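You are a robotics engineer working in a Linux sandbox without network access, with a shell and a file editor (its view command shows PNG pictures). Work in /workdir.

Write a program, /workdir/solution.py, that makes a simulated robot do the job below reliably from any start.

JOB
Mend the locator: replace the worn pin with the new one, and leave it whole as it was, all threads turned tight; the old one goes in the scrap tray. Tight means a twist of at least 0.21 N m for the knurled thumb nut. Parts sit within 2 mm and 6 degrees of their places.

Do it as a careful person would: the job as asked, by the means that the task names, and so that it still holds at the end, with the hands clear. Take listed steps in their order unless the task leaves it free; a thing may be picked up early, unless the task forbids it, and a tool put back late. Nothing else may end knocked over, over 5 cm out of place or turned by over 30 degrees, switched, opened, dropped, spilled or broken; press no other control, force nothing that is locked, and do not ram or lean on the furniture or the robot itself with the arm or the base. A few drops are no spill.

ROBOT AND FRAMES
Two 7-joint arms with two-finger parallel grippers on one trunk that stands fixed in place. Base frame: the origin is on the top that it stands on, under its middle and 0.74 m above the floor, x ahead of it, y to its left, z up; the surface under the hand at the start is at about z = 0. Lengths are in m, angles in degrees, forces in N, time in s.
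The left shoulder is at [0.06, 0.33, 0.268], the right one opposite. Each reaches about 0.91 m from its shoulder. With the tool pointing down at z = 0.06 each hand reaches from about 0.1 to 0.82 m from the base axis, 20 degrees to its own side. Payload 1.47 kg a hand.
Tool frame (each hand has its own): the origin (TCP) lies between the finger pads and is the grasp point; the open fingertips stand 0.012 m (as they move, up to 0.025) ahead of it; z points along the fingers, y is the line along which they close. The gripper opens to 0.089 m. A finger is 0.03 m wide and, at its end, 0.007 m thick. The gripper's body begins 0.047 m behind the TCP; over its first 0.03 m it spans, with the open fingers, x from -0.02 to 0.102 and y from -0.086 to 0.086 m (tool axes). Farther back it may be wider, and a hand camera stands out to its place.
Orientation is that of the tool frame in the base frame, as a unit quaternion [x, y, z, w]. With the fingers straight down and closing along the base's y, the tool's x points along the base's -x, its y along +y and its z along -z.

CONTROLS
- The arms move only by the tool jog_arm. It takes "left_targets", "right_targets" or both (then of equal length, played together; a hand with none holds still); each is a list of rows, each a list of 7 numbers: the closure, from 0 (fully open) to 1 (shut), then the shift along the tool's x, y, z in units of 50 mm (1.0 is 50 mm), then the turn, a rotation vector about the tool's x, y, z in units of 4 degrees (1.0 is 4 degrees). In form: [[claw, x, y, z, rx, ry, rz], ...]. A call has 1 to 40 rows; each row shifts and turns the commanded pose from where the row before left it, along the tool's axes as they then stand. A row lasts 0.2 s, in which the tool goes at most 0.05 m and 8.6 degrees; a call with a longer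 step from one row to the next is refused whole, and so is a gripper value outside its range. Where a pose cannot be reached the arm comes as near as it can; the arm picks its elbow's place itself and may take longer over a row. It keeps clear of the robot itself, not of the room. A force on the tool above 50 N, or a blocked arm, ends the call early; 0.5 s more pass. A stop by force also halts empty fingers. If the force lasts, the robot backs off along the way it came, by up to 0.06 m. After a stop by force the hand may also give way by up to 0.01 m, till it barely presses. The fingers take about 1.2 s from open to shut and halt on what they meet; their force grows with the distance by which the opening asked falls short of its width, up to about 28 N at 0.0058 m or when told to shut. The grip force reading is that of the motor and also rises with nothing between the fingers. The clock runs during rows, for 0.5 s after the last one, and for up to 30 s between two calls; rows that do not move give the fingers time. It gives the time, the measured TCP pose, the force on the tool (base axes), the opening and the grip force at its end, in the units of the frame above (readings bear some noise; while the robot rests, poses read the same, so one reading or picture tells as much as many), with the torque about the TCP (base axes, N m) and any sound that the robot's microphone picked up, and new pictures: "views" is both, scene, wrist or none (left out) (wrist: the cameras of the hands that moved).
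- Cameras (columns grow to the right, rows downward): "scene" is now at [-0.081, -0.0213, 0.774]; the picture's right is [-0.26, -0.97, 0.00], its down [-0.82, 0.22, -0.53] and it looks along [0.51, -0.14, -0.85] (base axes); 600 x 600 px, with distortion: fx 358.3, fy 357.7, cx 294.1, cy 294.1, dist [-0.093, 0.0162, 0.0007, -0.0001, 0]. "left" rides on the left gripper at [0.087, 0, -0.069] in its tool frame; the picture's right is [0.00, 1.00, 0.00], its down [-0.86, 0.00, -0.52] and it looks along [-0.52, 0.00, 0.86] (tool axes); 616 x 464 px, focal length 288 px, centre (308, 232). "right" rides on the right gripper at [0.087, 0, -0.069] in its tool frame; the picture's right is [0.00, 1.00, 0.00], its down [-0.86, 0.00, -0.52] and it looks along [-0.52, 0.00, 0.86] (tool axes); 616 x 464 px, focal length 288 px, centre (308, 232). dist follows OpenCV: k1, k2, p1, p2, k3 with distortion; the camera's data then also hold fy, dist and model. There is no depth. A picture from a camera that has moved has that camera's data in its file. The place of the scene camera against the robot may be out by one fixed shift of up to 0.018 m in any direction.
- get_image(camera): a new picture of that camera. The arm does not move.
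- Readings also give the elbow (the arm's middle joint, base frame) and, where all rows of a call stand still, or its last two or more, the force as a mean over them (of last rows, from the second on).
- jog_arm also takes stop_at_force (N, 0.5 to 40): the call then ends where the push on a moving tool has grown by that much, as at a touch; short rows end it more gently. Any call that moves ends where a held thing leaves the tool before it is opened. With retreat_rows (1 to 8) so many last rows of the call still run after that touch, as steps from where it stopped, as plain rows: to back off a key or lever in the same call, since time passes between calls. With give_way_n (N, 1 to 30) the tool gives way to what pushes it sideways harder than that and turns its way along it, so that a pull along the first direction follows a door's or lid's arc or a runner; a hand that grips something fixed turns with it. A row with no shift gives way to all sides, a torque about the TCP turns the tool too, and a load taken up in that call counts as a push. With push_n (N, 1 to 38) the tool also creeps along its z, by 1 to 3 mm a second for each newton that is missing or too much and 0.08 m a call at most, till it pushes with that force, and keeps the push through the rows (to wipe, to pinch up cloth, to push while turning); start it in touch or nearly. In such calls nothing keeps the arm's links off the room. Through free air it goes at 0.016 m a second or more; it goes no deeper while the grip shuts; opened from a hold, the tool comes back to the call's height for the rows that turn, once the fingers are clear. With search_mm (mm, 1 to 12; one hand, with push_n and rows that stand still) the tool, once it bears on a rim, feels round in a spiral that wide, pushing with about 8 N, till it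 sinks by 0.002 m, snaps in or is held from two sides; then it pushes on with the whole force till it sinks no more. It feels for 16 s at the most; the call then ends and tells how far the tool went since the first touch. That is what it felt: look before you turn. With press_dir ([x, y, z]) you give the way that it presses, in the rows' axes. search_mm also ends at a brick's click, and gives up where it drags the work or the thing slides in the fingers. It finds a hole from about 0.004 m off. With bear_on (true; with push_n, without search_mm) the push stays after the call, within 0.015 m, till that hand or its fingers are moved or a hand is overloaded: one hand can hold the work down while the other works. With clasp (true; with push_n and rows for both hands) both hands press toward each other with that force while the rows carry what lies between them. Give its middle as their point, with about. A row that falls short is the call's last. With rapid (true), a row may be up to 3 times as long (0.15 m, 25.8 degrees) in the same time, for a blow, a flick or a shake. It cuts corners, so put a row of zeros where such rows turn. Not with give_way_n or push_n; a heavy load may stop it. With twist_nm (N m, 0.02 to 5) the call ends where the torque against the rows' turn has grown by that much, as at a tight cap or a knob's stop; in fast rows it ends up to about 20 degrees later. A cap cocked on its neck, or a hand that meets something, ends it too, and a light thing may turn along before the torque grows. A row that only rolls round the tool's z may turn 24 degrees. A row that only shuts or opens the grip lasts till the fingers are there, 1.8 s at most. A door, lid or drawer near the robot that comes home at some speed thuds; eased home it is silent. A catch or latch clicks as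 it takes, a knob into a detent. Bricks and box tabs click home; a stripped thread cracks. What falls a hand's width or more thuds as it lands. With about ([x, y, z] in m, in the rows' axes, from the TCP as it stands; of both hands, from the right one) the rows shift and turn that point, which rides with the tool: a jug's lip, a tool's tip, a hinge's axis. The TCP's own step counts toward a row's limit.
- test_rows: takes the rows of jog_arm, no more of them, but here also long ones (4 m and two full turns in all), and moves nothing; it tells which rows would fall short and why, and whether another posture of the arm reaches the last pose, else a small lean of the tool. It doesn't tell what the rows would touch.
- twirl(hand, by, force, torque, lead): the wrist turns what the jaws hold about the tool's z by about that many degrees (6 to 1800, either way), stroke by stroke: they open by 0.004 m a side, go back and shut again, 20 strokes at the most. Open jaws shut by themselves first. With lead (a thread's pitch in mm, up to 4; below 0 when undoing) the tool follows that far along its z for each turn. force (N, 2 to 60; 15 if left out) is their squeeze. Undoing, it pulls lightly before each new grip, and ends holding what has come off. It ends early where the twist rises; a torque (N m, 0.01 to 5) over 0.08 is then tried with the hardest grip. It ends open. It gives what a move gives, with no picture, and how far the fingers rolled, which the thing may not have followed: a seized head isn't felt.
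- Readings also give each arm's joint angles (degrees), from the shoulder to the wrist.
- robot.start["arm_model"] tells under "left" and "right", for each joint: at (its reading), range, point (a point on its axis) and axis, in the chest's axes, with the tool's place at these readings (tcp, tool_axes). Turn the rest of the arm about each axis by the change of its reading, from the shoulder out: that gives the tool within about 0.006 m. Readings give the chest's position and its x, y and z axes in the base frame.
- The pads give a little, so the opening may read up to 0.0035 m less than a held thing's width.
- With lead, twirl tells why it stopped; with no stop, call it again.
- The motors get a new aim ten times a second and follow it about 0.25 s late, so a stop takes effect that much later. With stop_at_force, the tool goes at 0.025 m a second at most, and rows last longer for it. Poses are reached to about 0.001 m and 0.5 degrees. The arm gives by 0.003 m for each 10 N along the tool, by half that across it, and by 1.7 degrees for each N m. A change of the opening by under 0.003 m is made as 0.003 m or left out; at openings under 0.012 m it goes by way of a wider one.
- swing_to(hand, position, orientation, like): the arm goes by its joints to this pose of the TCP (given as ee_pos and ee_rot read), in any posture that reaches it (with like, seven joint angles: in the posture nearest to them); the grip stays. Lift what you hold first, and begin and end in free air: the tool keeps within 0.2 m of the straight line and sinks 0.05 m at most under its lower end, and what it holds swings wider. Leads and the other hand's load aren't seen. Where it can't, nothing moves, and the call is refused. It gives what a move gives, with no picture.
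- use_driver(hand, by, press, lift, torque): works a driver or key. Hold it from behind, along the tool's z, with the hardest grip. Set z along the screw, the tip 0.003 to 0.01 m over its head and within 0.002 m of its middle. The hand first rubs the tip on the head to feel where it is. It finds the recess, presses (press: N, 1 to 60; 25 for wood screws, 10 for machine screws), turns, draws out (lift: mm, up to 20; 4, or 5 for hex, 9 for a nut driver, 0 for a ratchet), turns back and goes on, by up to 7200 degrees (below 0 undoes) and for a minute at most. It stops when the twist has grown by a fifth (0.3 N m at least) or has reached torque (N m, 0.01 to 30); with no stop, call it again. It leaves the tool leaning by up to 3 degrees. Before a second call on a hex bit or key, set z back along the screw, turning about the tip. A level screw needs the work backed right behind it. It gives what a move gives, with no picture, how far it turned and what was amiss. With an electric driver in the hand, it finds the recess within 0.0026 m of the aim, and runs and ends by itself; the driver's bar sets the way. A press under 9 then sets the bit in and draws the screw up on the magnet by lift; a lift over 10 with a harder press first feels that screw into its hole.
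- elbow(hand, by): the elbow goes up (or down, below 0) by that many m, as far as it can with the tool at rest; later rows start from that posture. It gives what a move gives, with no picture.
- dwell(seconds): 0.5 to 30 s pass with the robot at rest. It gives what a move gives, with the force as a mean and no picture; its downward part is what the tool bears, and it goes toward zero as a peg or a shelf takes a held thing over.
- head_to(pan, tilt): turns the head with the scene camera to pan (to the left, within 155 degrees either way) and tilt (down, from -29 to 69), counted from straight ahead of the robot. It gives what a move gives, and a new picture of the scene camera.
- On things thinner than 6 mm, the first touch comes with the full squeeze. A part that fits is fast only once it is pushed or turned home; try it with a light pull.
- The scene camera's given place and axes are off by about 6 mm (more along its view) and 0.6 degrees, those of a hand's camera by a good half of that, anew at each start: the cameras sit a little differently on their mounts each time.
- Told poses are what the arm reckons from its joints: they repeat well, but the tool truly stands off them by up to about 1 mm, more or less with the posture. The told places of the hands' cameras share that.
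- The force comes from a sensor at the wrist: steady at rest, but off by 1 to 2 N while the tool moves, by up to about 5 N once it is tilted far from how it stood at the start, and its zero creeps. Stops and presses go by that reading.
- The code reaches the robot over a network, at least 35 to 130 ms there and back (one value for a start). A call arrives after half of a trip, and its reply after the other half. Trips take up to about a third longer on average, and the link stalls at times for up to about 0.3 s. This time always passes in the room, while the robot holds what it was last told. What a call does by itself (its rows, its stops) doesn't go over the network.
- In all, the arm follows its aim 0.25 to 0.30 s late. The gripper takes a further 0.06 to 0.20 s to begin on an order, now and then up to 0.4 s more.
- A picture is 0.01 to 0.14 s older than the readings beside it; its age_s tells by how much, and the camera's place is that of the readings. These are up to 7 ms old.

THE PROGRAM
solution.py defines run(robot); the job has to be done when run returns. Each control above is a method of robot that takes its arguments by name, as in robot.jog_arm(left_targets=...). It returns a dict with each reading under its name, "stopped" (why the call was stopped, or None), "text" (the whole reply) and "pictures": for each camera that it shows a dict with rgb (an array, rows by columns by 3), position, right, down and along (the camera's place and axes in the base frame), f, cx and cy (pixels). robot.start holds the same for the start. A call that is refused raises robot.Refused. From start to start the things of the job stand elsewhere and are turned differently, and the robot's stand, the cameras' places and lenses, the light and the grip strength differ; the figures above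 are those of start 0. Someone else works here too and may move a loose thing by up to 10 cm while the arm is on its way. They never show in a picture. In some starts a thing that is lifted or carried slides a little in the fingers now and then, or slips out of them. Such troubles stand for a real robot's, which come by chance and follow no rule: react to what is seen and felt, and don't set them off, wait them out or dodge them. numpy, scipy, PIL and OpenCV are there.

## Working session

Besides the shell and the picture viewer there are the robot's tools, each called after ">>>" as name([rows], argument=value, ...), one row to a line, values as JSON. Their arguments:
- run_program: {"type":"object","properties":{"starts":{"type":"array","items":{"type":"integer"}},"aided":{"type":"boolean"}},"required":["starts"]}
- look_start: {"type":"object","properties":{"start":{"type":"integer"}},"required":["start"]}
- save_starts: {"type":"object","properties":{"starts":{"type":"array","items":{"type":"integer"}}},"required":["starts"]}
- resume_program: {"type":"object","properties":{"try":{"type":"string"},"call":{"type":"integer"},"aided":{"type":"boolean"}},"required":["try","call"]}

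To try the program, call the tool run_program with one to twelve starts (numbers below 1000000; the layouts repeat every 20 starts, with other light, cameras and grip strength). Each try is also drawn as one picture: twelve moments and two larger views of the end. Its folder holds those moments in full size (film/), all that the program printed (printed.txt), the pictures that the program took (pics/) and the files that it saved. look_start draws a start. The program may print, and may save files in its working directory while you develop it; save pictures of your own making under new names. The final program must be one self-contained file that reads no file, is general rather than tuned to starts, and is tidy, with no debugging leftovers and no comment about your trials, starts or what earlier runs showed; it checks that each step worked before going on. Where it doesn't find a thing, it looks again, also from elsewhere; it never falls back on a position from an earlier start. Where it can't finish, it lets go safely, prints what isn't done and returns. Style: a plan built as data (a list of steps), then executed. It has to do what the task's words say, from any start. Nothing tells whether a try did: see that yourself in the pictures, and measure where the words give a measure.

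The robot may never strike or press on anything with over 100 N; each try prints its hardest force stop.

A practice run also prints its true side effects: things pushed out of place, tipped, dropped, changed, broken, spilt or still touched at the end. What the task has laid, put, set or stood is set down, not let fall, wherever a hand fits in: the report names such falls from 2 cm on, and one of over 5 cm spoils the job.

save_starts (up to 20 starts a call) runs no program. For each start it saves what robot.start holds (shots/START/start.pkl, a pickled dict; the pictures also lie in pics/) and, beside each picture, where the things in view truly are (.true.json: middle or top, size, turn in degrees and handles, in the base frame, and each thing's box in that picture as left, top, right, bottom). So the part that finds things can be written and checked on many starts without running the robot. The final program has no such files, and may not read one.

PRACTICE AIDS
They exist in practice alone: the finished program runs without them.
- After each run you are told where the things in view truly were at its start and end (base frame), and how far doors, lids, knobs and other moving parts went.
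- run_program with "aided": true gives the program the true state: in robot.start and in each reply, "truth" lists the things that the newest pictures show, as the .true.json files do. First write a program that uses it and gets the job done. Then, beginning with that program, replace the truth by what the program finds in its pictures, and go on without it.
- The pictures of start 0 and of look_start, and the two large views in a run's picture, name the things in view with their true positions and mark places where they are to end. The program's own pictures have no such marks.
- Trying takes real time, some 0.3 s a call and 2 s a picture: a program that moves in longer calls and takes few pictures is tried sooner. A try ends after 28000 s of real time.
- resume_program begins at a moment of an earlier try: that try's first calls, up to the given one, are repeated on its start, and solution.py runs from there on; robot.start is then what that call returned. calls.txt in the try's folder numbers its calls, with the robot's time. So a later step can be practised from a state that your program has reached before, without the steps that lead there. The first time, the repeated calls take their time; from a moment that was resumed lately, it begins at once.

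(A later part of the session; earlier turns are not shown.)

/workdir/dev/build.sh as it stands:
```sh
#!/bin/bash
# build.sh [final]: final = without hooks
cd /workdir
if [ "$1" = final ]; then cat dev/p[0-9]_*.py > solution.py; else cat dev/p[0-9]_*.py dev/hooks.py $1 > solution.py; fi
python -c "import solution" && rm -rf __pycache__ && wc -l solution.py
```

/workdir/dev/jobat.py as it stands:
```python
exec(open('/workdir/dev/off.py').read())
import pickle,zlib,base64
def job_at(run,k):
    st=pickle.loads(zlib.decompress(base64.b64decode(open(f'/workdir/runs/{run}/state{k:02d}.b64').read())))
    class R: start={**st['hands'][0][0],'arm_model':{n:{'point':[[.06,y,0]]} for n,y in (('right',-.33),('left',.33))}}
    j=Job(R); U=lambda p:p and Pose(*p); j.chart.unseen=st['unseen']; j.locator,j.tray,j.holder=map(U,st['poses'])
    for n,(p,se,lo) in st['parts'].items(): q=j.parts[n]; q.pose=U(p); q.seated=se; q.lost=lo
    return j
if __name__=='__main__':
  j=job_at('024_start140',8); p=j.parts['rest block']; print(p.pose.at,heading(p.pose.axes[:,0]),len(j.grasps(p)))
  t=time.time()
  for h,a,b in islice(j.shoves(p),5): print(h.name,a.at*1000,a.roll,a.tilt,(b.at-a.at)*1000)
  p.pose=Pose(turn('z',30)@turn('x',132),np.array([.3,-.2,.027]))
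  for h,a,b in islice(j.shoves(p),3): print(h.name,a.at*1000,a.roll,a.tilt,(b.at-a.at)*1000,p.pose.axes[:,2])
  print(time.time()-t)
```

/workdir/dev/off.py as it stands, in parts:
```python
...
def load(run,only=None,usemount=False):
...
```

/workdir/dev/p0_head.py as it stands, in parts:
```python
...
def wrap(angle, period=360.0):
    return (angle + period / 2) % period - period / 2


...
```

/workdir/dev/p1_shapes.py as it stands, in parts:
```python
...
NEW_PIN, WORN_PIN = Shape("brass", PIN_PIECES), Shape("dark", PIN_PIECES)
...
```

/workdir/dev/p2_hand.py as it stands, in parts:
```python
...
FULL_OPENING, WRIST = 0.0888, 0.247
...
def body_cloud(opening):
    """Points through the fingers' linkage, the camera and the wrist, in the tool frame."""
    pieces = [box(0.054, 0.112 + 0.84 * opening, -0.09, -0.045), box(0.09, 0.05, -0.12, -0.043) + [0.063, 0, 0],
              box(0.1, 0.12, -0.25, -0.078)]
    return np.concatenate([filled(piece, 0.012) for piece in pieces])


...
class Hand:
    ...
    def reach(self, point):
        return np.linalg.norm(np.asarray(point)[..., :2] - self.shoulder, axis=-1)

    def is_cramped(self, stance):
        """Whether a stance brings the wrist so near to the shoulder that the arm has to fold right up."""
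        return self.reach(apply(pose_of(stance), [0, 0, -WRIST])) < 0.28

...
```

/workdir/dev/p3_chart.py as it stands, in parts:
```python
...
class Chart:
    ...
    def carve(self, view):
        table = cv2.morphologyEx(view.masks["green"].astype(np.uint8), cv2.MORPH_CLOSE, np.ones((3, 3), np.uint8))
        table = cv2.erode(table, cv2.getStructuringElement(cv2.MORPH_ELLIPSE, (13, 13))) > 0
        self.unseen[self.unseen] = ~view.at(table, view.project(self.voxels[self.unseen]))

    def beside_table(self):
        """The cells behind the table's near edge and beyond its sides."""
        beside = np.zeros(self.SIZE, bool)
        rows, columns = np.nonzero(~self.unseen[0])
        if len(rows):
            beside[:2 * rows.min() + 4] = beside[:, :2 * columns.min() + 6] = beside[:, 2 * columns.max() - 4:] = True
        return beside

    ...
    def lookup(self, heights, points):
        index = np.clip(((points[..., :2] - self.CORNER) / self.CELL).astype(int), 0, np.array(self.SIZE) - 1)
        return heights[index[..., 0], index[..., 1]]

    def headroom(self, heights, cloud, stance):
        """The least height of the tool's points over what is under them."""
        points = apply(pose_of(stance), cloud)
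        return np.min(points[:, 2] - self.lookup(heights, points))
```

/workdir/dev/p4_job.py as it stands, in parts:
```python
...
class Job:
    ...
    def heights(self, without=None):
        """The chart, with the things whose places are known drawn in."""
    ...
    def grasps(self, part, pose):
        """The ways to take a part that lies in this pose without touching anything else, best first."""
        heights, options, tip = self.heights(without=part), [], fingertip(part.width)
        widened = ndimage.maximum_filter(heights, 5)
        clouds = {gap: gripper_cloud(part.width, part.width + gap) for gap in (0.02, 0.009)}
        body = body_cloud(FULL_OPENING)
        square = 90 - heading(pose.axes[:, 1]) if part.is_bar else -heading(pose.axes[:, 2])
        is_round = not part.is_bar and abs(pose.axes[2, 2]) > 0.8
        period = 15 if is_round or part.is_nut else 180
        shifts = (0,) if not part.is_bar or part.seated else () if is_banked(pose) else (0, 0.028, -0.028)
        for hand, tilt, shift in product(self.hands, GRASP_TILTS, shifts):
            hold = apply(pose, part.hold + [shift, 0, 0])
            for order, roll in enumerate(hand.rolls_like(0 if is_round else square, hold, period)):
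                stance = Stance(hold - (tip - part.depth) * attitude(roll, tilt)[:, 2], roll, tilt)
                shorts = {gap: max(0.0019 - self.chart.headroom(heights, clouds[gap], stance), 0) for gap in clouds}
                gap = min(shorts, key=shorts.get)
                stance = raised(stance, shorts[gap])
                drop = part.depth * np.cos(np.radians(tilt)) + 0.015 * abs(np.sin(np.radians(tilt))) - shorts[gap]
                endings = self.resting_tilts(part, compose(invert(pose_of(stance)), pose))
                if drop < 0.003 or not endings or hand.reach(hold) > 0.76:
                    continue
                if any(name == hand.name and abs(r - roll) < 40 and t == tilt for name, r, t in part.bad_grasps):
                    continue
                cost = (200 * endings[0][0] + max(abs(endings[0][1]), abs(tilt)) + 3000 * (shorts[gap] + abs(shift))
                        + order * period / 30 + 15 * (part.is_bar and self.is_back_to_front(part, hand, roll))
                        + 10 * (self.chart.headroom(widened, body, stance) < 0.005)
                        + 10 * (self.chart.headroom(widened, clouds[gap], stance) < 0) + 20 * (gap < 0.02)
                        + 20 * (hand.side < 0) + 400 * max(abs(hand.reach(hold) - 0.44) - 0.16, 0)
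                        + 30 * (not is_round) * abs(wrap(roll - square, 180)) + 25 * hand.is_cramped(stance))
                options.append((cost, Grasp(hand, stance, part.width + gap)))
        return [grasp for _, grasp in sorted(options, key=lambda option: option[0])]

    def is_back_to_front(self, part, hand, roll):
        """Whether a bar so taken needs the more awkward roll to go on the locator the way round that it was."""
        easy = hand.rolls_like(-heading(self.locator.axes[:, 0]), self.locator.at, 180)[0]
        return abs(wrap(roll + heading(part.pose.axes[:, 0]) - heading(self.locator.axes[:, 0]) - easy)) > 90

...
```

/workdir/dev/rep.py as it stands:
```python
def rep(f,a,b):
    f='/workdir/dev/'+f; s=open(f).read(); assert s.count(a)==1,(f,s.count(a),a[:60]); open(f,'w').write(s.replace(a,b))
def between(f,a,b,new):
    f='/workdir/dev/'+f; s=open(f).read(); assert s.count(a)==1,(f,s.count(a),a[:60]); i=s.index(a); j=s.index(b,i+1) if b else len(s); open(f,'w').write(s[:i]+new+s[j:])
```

View /tmp/x.png

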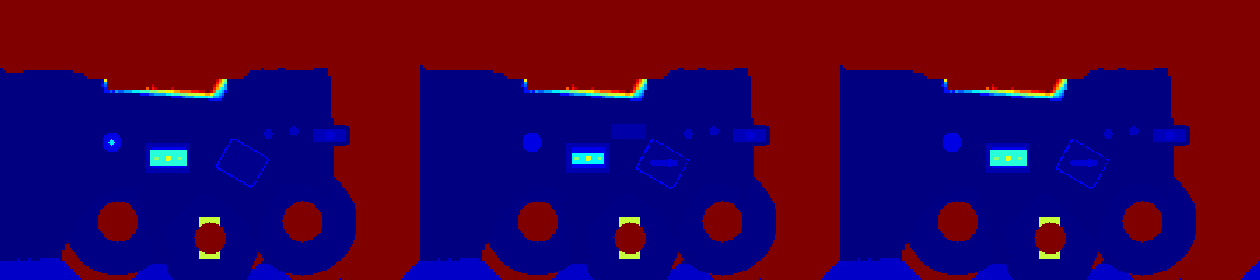

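```bash
cd /workdir; cat > /tmp/d.py <<'E'
__name__='x'
exec(open('/workdir/dev/jobat.py').read())
ys=np.arange(-.36,-.66,-.02)
for k in (1,3,4):
    j=job_at('041_start2002',k); H=j.heights(); print(k,(j.chart.lookup(H,np.c_[ys*0+.368,ys])*1000).astype(int),'beside',j.chart.lookup(j.chart.beside_table(),np.c_[ys*0+.368,ys])*1)
E
python /tmp/d.py; awk '/===== take off the rest/,/===== take off the keeper/' runs/041_start2002/moves.txt | grep -v "settle<" | sed 's/ q(.*)//' | cut -c1-150 | tail -12; python - <<'E'
import cv2,numpy as np,json
d='/workdir/runs/041_start2002/'
v=[json.loads(l) for l in open(d+'views.jsonl')]
n=[x['n'] for x in v if x['who'].startswith('set_down')][2]
cv2.imwrite('/tmp/x.png',cv2.resize(np.hstack([cv2.imread(d+f'v{k:03d}.png') for k in (1,4,n)]),None,fx=.65,fy=.65,interpolation=cv2.INTER_AREA))
E
```

```text
1 [ 0  0  0  0  0  0  0  0  0 20 20 20 20 20 20 20] beside [0 0 0 0 0 0 0 0 1 1 1 1 1 1 1 1]
3 [ 0  0  0  0  0  0  0  0  0 20 20 20 20 20 20 20] beside [0 0 0 0 0 0 0 0 1 1 1 1 1 1 1 1]
4 [  0  16  16  22  22  16  16 280 280 280 280 280 280 280 280 280] beside [0 0 0 0 0 0 0 0 0 0 0 0 0 1 1 1]
[361] feel<take<take_off r (285.6 150.1 215.2) r90.2 t0.2 F(0.0 0.0 -6.1) T-0.01 w42.1  
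[361] VIEW 27 check_grip<take<take_off
[361] HELD rest block 0.97 d(0.3 0.0 -0.4) hold(0.4 0.0 18.7) lean0.0 
[366] travel<set_down<take_off r (367.6 -428.0 41.6) r90.2 t0.1 F(0.0 0.1 -5.8) T-0.01 w42.1  
[366] VIEW 28 check_grip<lower<set_down
[366] HELD rest block 0.96 d(0.0 0.0 -0.1) hold(0.4 0.0 18.6) lean-0.0 
[369] feel<lower<set_down r (367.7 -427.4 26.8) r90.1 t0.1 F(0.1 0.0 -5.6) T-0.02 w42.1: t 
[370] open_to<let_go<lower r (367.8 -427.5 26.9) r90.1 t0.1 F(0.2 0.0 0.1) T-0.01 w58.0  
[374] let_go<lower<set_down r (367.9 -427.7 318.5) r90.1 t0.1 F(0.0 0.1 0.0) T-0.01 w58.0  
[374] VIEW 29 set_down<take_off
[374] CONFIRM rest block True ov0.76 sh0.91 d(1.1 1.1 0.0) (368.8 -425.9 0.0) yaw89.8 up(-0.00 0.00 1.00) 
[374] ===== take off the keeper plate calls 211
```

View /tmp/x.png

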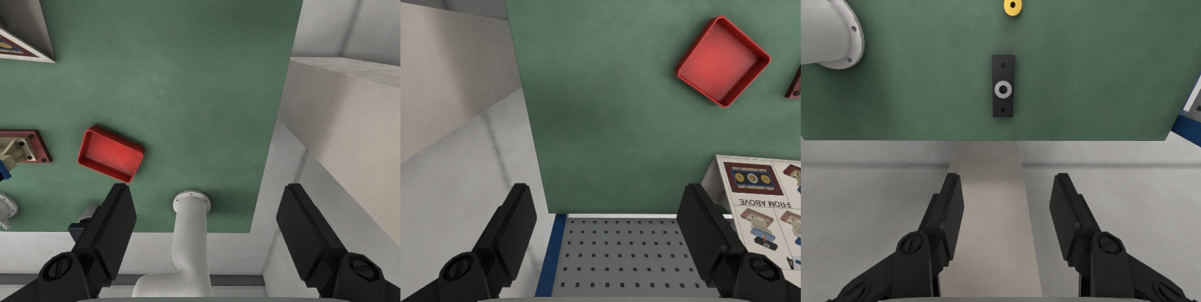

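```bash
cd /workdir; cat > /tmp/d.py <<'E'
__name__='x'
exec(open('/workdir/dev/jobat.py').read())
j=job_at('041_start2002',3); V=load('041_start2002',[27,28,29],True)
for n in (27,28,29):
    v=V[n]; v=v[0] if isinstance(v,tuple) else v
    b=j.chart.unseen.copy(); j.chart.carve(v); new=j.chart.voxels[b&~j.chart.unseen]
    print(n,len(new),new[new[:,2]==0][:,1].min() if (new[:,2]==0).any() else None)
    if n==28:
        im=v.rgb.astype(np.uint8)[...,::-1].copy(); m=im.copy(); m[v.masks['green']]=(0,255,0)
        cv2.imwrite('/tmp/x.png',cv2.resize(np.hstack([im,m]),None,fx=.7,fy=.7,interpolation=cv2.INTER_AREA))
E
python /tmp/d.py
```

```text
27 66 0.26499999999999996
28 10 -0.645
29 496 -0.535
```

View /tmp/x.png

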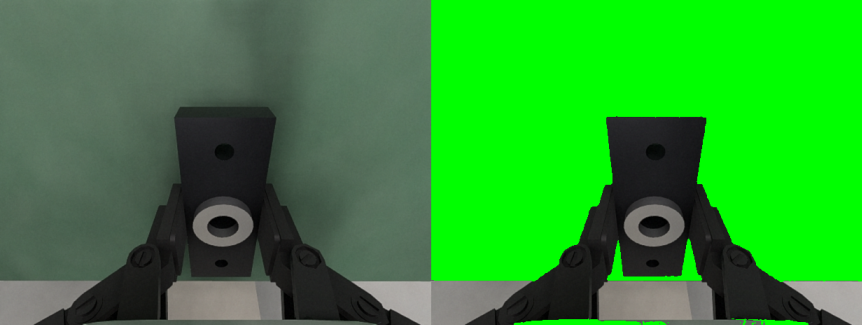

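```bash
cd /workdir; python - <<'E'
exec(open('dev/rep.py').read())
rep('p3_chart.py','''        table = cv2.erode(table, cv2.getStructuringElement(cv2.MORPH_ELLIPSE, (13, 13))) > 0
''','''        table = cv2.erode(table, cv2.getStructuringElement(cv2.MORPH_ELLIPSE, (13, 13)), borderValue=0) > 0
        table &= ~view.hidden
''')
rep('p3_chart.py','''        rows, columns = np.nonzero(~self.unseen[0])
''','''        rows, columns = np.nonzero(ndimage.binary_opening(~self.unseen[0], np.ones((5, 5))))
''')
E
python /tmp/d.py; cat > /tmp/e.py <<'E'
__name__='x'
exec(open('/workdir/dev/jobat.py').read())
def old(c):
    r,k=np.nonzero(~c.unseen[0]); return r.min(),k.min(),k.max()
def new(c):
    r,k=np.nonzero(ndimage.binary_opening(~c.unseen[0], np.ones((5, 5)))); return r.min(),k.min(),k.max()
for d in sorted(glob.glob('/workdir/runs/04[1]_*')+glob.glob('/workdir/runs/03[67]_*')):
    run=d.split('/')[-1]; a,b=job_at(run,1).chart,job_at(run,10).chart
    x=np.array([old(a),old(b),new(a),new(b)])
    if np.abs(x-x[0]).max()>2: print(run,x.tolist())
E
python /tmp/e.py
```

```text
27 36 0.26499999999999996
28 0 None
29 429 -0.535
036_start201 [[11, 11, 149], [11, 4, 149], [11, 11, 148], [11, 11, 148]]
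037_start1003 [[1, 21, 149], [0, 14, 149], [1, 21, 149], [1, 21, 149]]
037_start212 [[0, 6, 144], [0, 0, 144], [1, 6, 143], [1, 6, 143]]
037_start219 [[5, 21, 149], [5, 11, 149], [6, 21, 149], [6, 21, 149]]
041_start2002 [[6, 21, 149], [6, 10, 149], [6, 21, 149], [6, 21, 149]]
```

```bash
cd /workdir; python - <<'E'
exec(open('dev/rep.py').read())
between('p4_job.py','                cost = (200 * endings[0][0]','                options.append(','''                stretch = max(abs(hand.reach(hold) - 0.44) - 0.16, 0) + max(hand.reach(goal) - 0.6, 0)
                cost = (200 * endings[0][0] + max(abs(endings[0][1]), abs(tilt)) + 3000 * (shorts[gap] + abs(shift))
                        + order * period / 30 + 15 * (part.is_bar and self.is_back_to_front(part, hand, roll))
                        + 10 * (self.chart.headroom(widened, body, stance) < 0.005)
                        + 10 * (self.chart.headroom(widened, clouds[gap], stance) < 0) + 20 * (gap < 0.02)
                        + 20 * (hand.side < 0) + 400 * stretch + 25 * hand.is_cramped(stance)
                        + 30 * (not is_round) * abs(wrap(roll - square, 180)))
''')
rep('p4_job.py','''        body = body_cloud(FULL_OPENING)
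''','''        body, goal = body_cloud(FULL_OPENING), (self.tray if part.shape is WORN_PIN else self.locator).at
''')
E
dev/build.sh final; python /tmp/lint.py | grep -v "{'self'}"; python /tmp/b.py | cut -c1-150 | head -8; dev/build.sh dev/drops2.py
```

```text
1587 solution.py
triple blank []
026_start137 24 [('left', -13, 0, 0.02), ('left', -193, 0, 0.02), ('right', 167, 0, 0.02)] 0.2s
    [('right', 90, 0, array([ 0., 20.,  0.])), ('right', 60, 0, array([ 0., 20.,  0.])), ('right', 120, 0, array([ 0., 20.,  0.]))] 0.4s
026_start144 0 [] 0.0s
    [('right', 90, 0, array([-10., -17.,   0.])), ('right', 270, 0, array([-10., -17.,   0.])), ('left', -30, 0, array([-10., -17.,   0.]))] 0.2s
026_start147 203 [('right', 69, 15, 0.02), ('right', 69, 30, 0.02), ('right', 249, -15, 0.02)] 0.3s
    [('right', 90, 0, array([20.,  0.,  0.])), ('right', 60, 0, array([20.,  0.,  0.])), ('right', 120, 0, array([20.,  0.,  0.]))] 0.5s
026_start148 57 [('right', 254, -15, 0.009), ('right', 74, 15, 0.009), ('right', 254, -30, 0.009)] 0.1s
    [('right', 90, 0, array([ 0., 20.,  0.])), ('right', 120, 0, array([ 0., 20.,  0.])), ('right', 60, 0, array([ 0., 20.,  0.]))] 0.2s
1717 solution.py
```

>>> run_program(starts=[182,184,185,186,187,189,191,195], aided=true)

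```text
start 182: the program ran to its end; ended at 1076 s after 636 calls; force stops 0; side effects: none; picture: runs/042_start182/film.png
truly, at the start (base frame, m): new pin middle [0.34, 0.35, 0.053], turned -90.0 degrees; blue keeper plate middle [0.285, 0.15, 0.11], turned -90.0 degrees; black rest block middle [0.285, 0.15, 0.127], turned -90.0 degrees; knurled thumb nut middle [0.285, 0.192, 0.141], turned -90.0 degrees; knurled thumb nut middle [0.285, 0.108, 0.141], turned -90.0 degrees; worn pin middle [0.285, 0.15, 0.124], turned -90.0 degrees; loc scrap top [0.266, -0.116, 0.004], turned -120.0 degrees; leaflet middle [0.608, 0.158, 0.133], turned -95.0 degrees; scrap tray middle [0.266, -0.116, 0.018], turned -120.0 degrees
truly, at the end (base frame, m): new pin middle [0.285, 0.15, 0.124], turned -129.0 degrees; blue keeper plate middle [0.286, 0.15, 0.11], turned -90.0 degrees; black rest block middle [0.286, 0.15, 0.127], turned -90.0 degrees; knurled thumb nut middle [0.285, 0.192, 0.141], turned -165.0 degrees; knurled thumb nut middle [0.285, 0.108, 0.141], turned -139.0 degrees; worn pin middle [0.27, -0.114, 0.013], turned -161.0 degrees; loc scrap top [0.266, -0.116, 0.004], turned -120.0 degrees
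take off the first nut: (induced) drop of first nut
take off the keeper plate: (induced) drop of keeper plate
fit the new pin: (induced) drop of new pin
fit the new pin: (induced) drop of new pin
The locator is mended.

start 184: the program ran to its end; ended at 897 s after 570 calls; force stops 0; side effects: none; picture: runs/042_start184/film.png
truly, at the start (base frame, m): new pin middle [0.34, 0.2, 0.053], turned -90.0 degrees; blue keeper plate middle [0.285, 0.0, 0.11], turned -90.0 degrees; black rest block middle [0.285, 0.0, 0.127], turned -90.0 degrees; knurled thumb nut middle [0.285, 0.042, 0.141], turned -90.0 degrees; knurled thumb nut middle [0.285, -0.042, 0.141], turned -90.0 degrees; worn pin middle [0.285, 0.0, 0.124], turned -90.0 degrees; loc scrap top [0.444, -0.267, 0.004], turned -112.0 degrees; leaflet middle [0.499, 0.129, 0.133], turned -80.0 degrees; scrap tray middle [0.444, -0.267, 0.018], turned -112.0 degrees
truly, at the end (base frame, m): new pin middle [0.285, 0.0, 0.124], turned -166.0 degrees; blue keeper plate middle [0.285, 0.0, 0.11], turned -90.0 degrees; black rest block middle [0.285, 0.0, 0.127], turned -90.0 degrees; knurled thumb nut middle [0.285, 0.042, 0.141], turned 27.0 degrees; knurled thumb nut middle [0.285, -0.042, 0.141], turned 79.0 degrees; worn pin middle [0.443, -0.264, 0.014], turned 138.0 degrees; loc scrap top [0.444, -0.267, 0.004], turned -112.0 degrees; scrap tray middle [0.444, -0.267, 0.018], turned -112.0 degrees
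screw on the first nut: (induced) drop of first nut
screw on the second nut: (induced) drop of second nut
screw on the second nut: (induced) drop of second nut
The locator is mended.

start 185: the program ran to its end; ended at 926 s after 559 calls; force stops 0; side effects: none; picture: runs/042_start185/film.png
truly, at the start (base frame, m): new pin middle [0.39, 0.3, 0.053], turned -90.0 degrees; blue keeper plate middle [0.335, 0.1, 0.11], turned -90.0 degrees; black rest block middle [0.335, 0.1, 0.127], turned -90.0 degrees; knurled thumb nut middle [0.335, 0.142, 0.141], turned -90.0 degrees; knurled thumb nut middle [0.335, 0.058, 0.141], turned -90.0 degrees; worn pin middle [0.335, 0.1, 0.124], turned -90.0 degrees; loc scrap top [0.527, -0.144, 0.004], turned -113.0 degrees; scrap tray middle [0.527, -0.144, 0.018], turned -113.0 degrees; leaflet middle [0.548, 0.211, 0.133], turned -95.0 degrees
truly, at the end (base frame, m): new pin middle [0.335, 0.1, 0.124], turned -107.0 degrees; blue keeper plate middle [0.336, 0.1, 0.11], turned -90.0 degrees; black rest block middle [0.335, 0.099, 0.127], turned -90.0 degrees; knurled thumb nut middle [0.404, 0.128, 0.013], turned -163.0 degrees; knurled thumb nut middle [0.335, 0.058, 0.141], turned -56.0 degrees; worn pin middle [0.518, -0.141, 0.013], turned -11.0 degrees; loc scrap top [0.527, -0.144, 0.004], turned -113.0 degrees
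take off the second nut: (induced) drop of second nut
fit the new pin: (induced) drop of new pin
screw on the second nut: (induced) drop of second nut
screw on the second nut: no hand can get at the second nut
screw on the second nut: no hand can get at the second nut
screw on the second nut: no hand can get at the second nut
screw on the second nut: no hand can get at the second nut
screw on the second nut: no hand can get at the second nut
screw on the second nut: no hand can get at the second nut
screw on the second nut: no hand can get at the second nut
Not done: screw on the second nut; make sure that the first nut is still tight; make sure that the worn pin still lies in the tray; take the hands clear

start 186: the program ran to its end; ended at 1122 s after 760 calls; force stops 0; side effects: none; picture: runs/042_start186/film.png
truly, at the start (base frame, m): new pin middle [0.29, 0.35, 0.053], turned -90.0 degrees; blue keeper plate middle [0.235, 0.15, 0.11], turned -90.0 degrees; black rest block middle [0.235, 0.15, 0.127], turned -90.0 degrees; knurled thumb nut middle [0.235, 0.192, 0.141], turned -90.0 degrees; knurled thumb nut middle [0.235, 0.108, 0.141], turned -90.0 degrees; worn pin middle [0.235, 0.15, 0.124], turned -90.0 degrees; loc scrap top [0.253, -0.157, 0.004], turned -116.0 degrees; leaflet middle [0.512, 0.19, 0.133], turned -87.0 degrees; scrap tray middle [0.253, -0.157, 0.018], turned -116.0 degrees
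truly, at the end (base frame, m): new pin middle [0.235, 0.15, 0.124], turned 101.0 degrees; blue keeper plate middle [0.235, 0.15, 0.11], turned -90.0 degrees; black rest block middle [0.235, 0.15, 0.127], turned -90.0 degrees; knurled thumb nut middle [0.235, 0.192, 0.141], turned -49.0 degrees; knurled thumb nut middle [0.235, 0.108, 0.141], turned -52.0 degrees; worn pin middle [0.258, -0.156, 0.014], turned -171.0 degrees; loc scrap top [0.253, -0.157, 0.004], turned -116.0 degrees
take off the second nut: (induced) drop of second nut
take off the rest block: (induced) drop of rest block
fit the new pin: (induced) drop of new pin
fit the new pin: the new pin could not be taken squarely
fit the rest block: (induced) drop of rest block
The locator is mended.

start 187: the program ran to its end; ended at 1078 s after 673 calls; force stops 0; side effects: none; picture: runs/042_start187/film.png
truly, at the start (base frame, m): new pin middle [0.34, 0.15, 0.053], turned -90.0 degrees; blue keeper plate middle [0.285, -0.05, 0.11], turned -90.0 degrees; black rest block middle [0.285, -0.05, 0.127], turned -90.0 degrees; knurled thumb nut middle [0.285, -0.008, 0.141], turned -90.0 degrees; knurled thumb nut middle [0.285, -0.092, 0.141], turned -90.0 degrees; worn pin middle [0.285, -0.05, 0.124], turned -90.0 degrees; loc scrap top [0.293, -0.265, 0.004], turned -99.0 degrees; scrap tray middle [0.293, -0.265, 0.018], turned -99.0 degrees; leaflet middle [0.623, 0.033, 0.133], turned -88.0 degrees
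truly, at the end (base frame, m): new pin middle [0.285, -0.05, 0.124], turned -134.0 degrees; blue keeper plate middle [0.285, -0.05, 0.11], turned -89.0 degrees; black rest block middle [0.284, -0.05, 0.127], turned -90.0 degrees; knurled thumb nut middle [0.285, -0.008, 0.141], turned 91.0 degrees; knurled thumb nut middle [0.285, -0.092, 0.141], turned 9.0 degrees; worn pin middle [0.295, -0.262, 0.013], turned -36.0 degrees; loc scrap top [0.293, -0.265, 0.004], turned -99.0 degrees; scrap tray middle [0.293, -0.265, 0.018], turned -99.0 degrees
lay the worn pin in the scrap tray: (induced) drop of worn pin
fit the rest block: (induced) drop of rest block
screw on the second nut: (induced) drop of second nut
The locator is mended.

start 189: the program ran to its end; ended at 1099 s after 652 calls; force stops 0; side effects: none; picture: runs/042_start189/film.png
truly, at the start (base frame, m): new pin middle [0.39, 0.3, 0.053], turned -90.0 degrees; blue keeper plate middle [0.335, 0.1, 0.11], turned -90.0 degrees; black rest block middle [0.335, 0.1, 0.127], turned -90.0 degrees; knurled thumb nut middle [0.335, 0.142, 0.141], turned -90.0 degrees; knurled thumb nut middle [0.335, 0.058, 0.141], turned -90.0 degrees; worn pin middle [0.335, 0.1, 0.124], turned -90.0 degrees; loc scrap top [0.322, -0.096, 0.004], turned -116.0 degrees; leaflet middle [0.574, 0.178, 0.133], turned -85.0 degrees; scrap tray middle [0.322, -0.096, 0.018], turned -116.0 degrees
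truly, at the end (base frame, m): new pin middle [0.335, 0.1, 0.124], turned -30.0 degrees; blue keeper plate middle [0.335, 0.1, 0.11], turned -90.0 degrees; black rest block middle [0.335, 0.099, 0.127], turned -91.0 degrees; knurled thumb nut middle [0.335, 0.142, 0.141], turned -29.0 degrees; knurled thumb nut middle [0.335, 0.058, 0.141], turned -113.0 degrees; worn pin middle [0.323, -0.096, 0.013], turned 52.0 degrees; loc scrap top [0.322, -0.096, 0.004], turned -116.0 degrees
take off the first nut: (induced) drop of first nut
take off the first nut: (induced) drop of first nut
take off the first nut: (induced) drop of first nut
take off the first nut: the first nut sticks
take off the second nut: (induced) drop of second nut
The locator is mended.

start 191: the program ran to its end; ended at 1023 s after 621 calls; force stops 0; side effects: none; picture: runs/042_start191/film.png
truly, at the start (base frame, m): new pin middle [0.34, 0.35, 0.053], turned -90.0 degrees; blue keeper plate middle [0.285, 0.15, 0.11], turned -90.0 degrees; black rest block middle [0.285, 0.15, 0.127], turned -90.0 degrees; knurled thumb nut middle [0.285, 0.192, 0.141], turned -90.0 degrees; knurled thumb nut middle [0.285, 0.108, 0.141], turned -90.0 degrees; worn pin middle [0.285, 0.15, 0.124], turned -90.0 degrees; loc scrap top [0.428, -0.113, 0.004], turned -75.0 degrees; scrap tray middle [0.428, -0.113, 0.018], turned -75.0 degrees; leaflet middle [0.569, 0.238, 0.133], turned -88.0 degrees
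truly, at the end (base frame, m): new pin middle [0.285, 0.15, 0.124], turned -126.0 degrees; blue keeper plate middle [0.285, 0.15, 0.11], turned -90.0 degrees; black rest block middle [0.285, 0.149, 0.127], turned -91.0 degrees; knurled thumb nut middle [0.285, 0.192, 0.141], turned 21.0 degrees; knurled thumb nut middle [0.285, 0.108, 0.141], turned 22.0 degrees; worn pin middle [0.422, -0.111, 0.013], turned -5.0 degrees; loc scrap top [0.428, -0.113, 0.004], turned -75.0 degrees
take off the first nut: (induced) drop of first nut
take off the second nut: the right hand lost what it held
lay the worn pin in the scrap tray: (induced) drop of worn pin
fit the new pin: (induced) drop of new pin
fit the rest block: (induced) drop of rest block
The locator is mended.

start 195: the program ran to its end; ended at 1454 s after 858 calls; force stops 0; side effects: none; picture: runs/042_start195/film.png
truly, at the start (base frame, m): new pin middle [0.34, 0.2, 0.053], turned -90.0 degrees; blue keeper plate middle [0.285, 0.0, 0.11], turned -90.0 degrees; black rest block middle [0.285, 0.0, 0.127], turned -90.0 degrees; knurled thumb nut middle [0.285, 0.042, 0.141], turned -90.0 degrees; knurled thumb nut middle [0.285, -0.042, 0.141], turned -90.0 degrees; worn pin middle [0.285, 0.0, 0.124], turned -90.0 degrees; loc scrap top [0.28, -0.243, 0.004], turned -91.0 degrees; leaflet middle [0.507, 0.129, 0.133], turned -92.0 degrees; scrap tray middle [0.28, -0.243, 0.018], turned -91.0 degrees
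truly, at the end (base frame, m): new pin middle [0.285, 0.0, 0.124], turned -135.0 degrees; blue keeper plate middle [0.285, 0.0, 0.11], turned -90.0 degrees; black rest block middle [0.285, 0.0, 0.127], turned -90.0 degrees; knurled thumb nut middle [0.285, 0.042, 0.141], turned -28.0 degrees; knurled thumb nut middle [0.285, -0.042, 0.141], turned 174.0 degrees; worn pin middle [0.281, -0.241, 0.013], turned -163.0 degrees; loc scrap top [0.279, -0.243, 0.004], turned -92.0 degrees; scrap tray middle [0.279, -0.243, 0.018], turned -92.0 degrees
take off the second nut: (induced) drop of second nut
take off the keeper plate: (induced) drop of keeper plate
screw on the first nut: (induced) drop of first nut
screw on the first nut: the first nut is not where it seemed to be
screw on the first nut: no hand can get at the first nut
screw on the first nut: no hand can get at the first nut
screw on the first nut: no hand can get at the first nut
screw on the first nut: no hand can get at the first nut
screw on the second nut: (induced) drop of second nut
The locator is mended.
```

```bash
cd /workdir && cat dev/build.sh && ls dev && wc -l dev/p*.py && ls runs | tail -20
```

```text
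#!/bin/bash
# build.sh [final]: final = without hooks
cd /workdir
if [ "$1" = final ]; then cat dev/p[0-9]_*.py > solution.py; else cat dev/p[0-9]_*.py dev/hooks.py $1 > solution.py; fi
python -c "import solution" && rm -rf __pycache__ && wc -l solution.py
badnut.py
build.sh
cases.py
drops.py
drops2.py
e1.py
e2.py
e3.py
e4.py
e5.py
e6.py
e7.py
e8.py
ev.sh
hooks.py
jobat.py
lastviews.py
lefty.py
lib.py
log.sh
mont.py
off.py
p0_head.py
p1_shapes.py
p1_vision.py
p2_hand.py
p3_chart.py
p4_job.py
p5_plan.py
pick.py
rep.py
resume.sh
stats.py
tm.py
   56 dev/p0_head.py
  112 dev/p1_shapes.py
  322 dev/p1_vision.py
  217 dev/p2_hand.py
   59 dev/p3_chart.py
  772 dev/p4_job.py
   49 dev/p5_plan.py
   11 dev/pick.py
 1598 total
041_start2001
041_start2002
041_start2004
041_start2005
041_start2007
041_start2008
041_start2010
041_start2011
041_start2012
041_start2013
041_start2014
041_start2015
042_start182
042_start184
042_start185
042_start186
042_start187
042_start189
042_start191
042_start195
```

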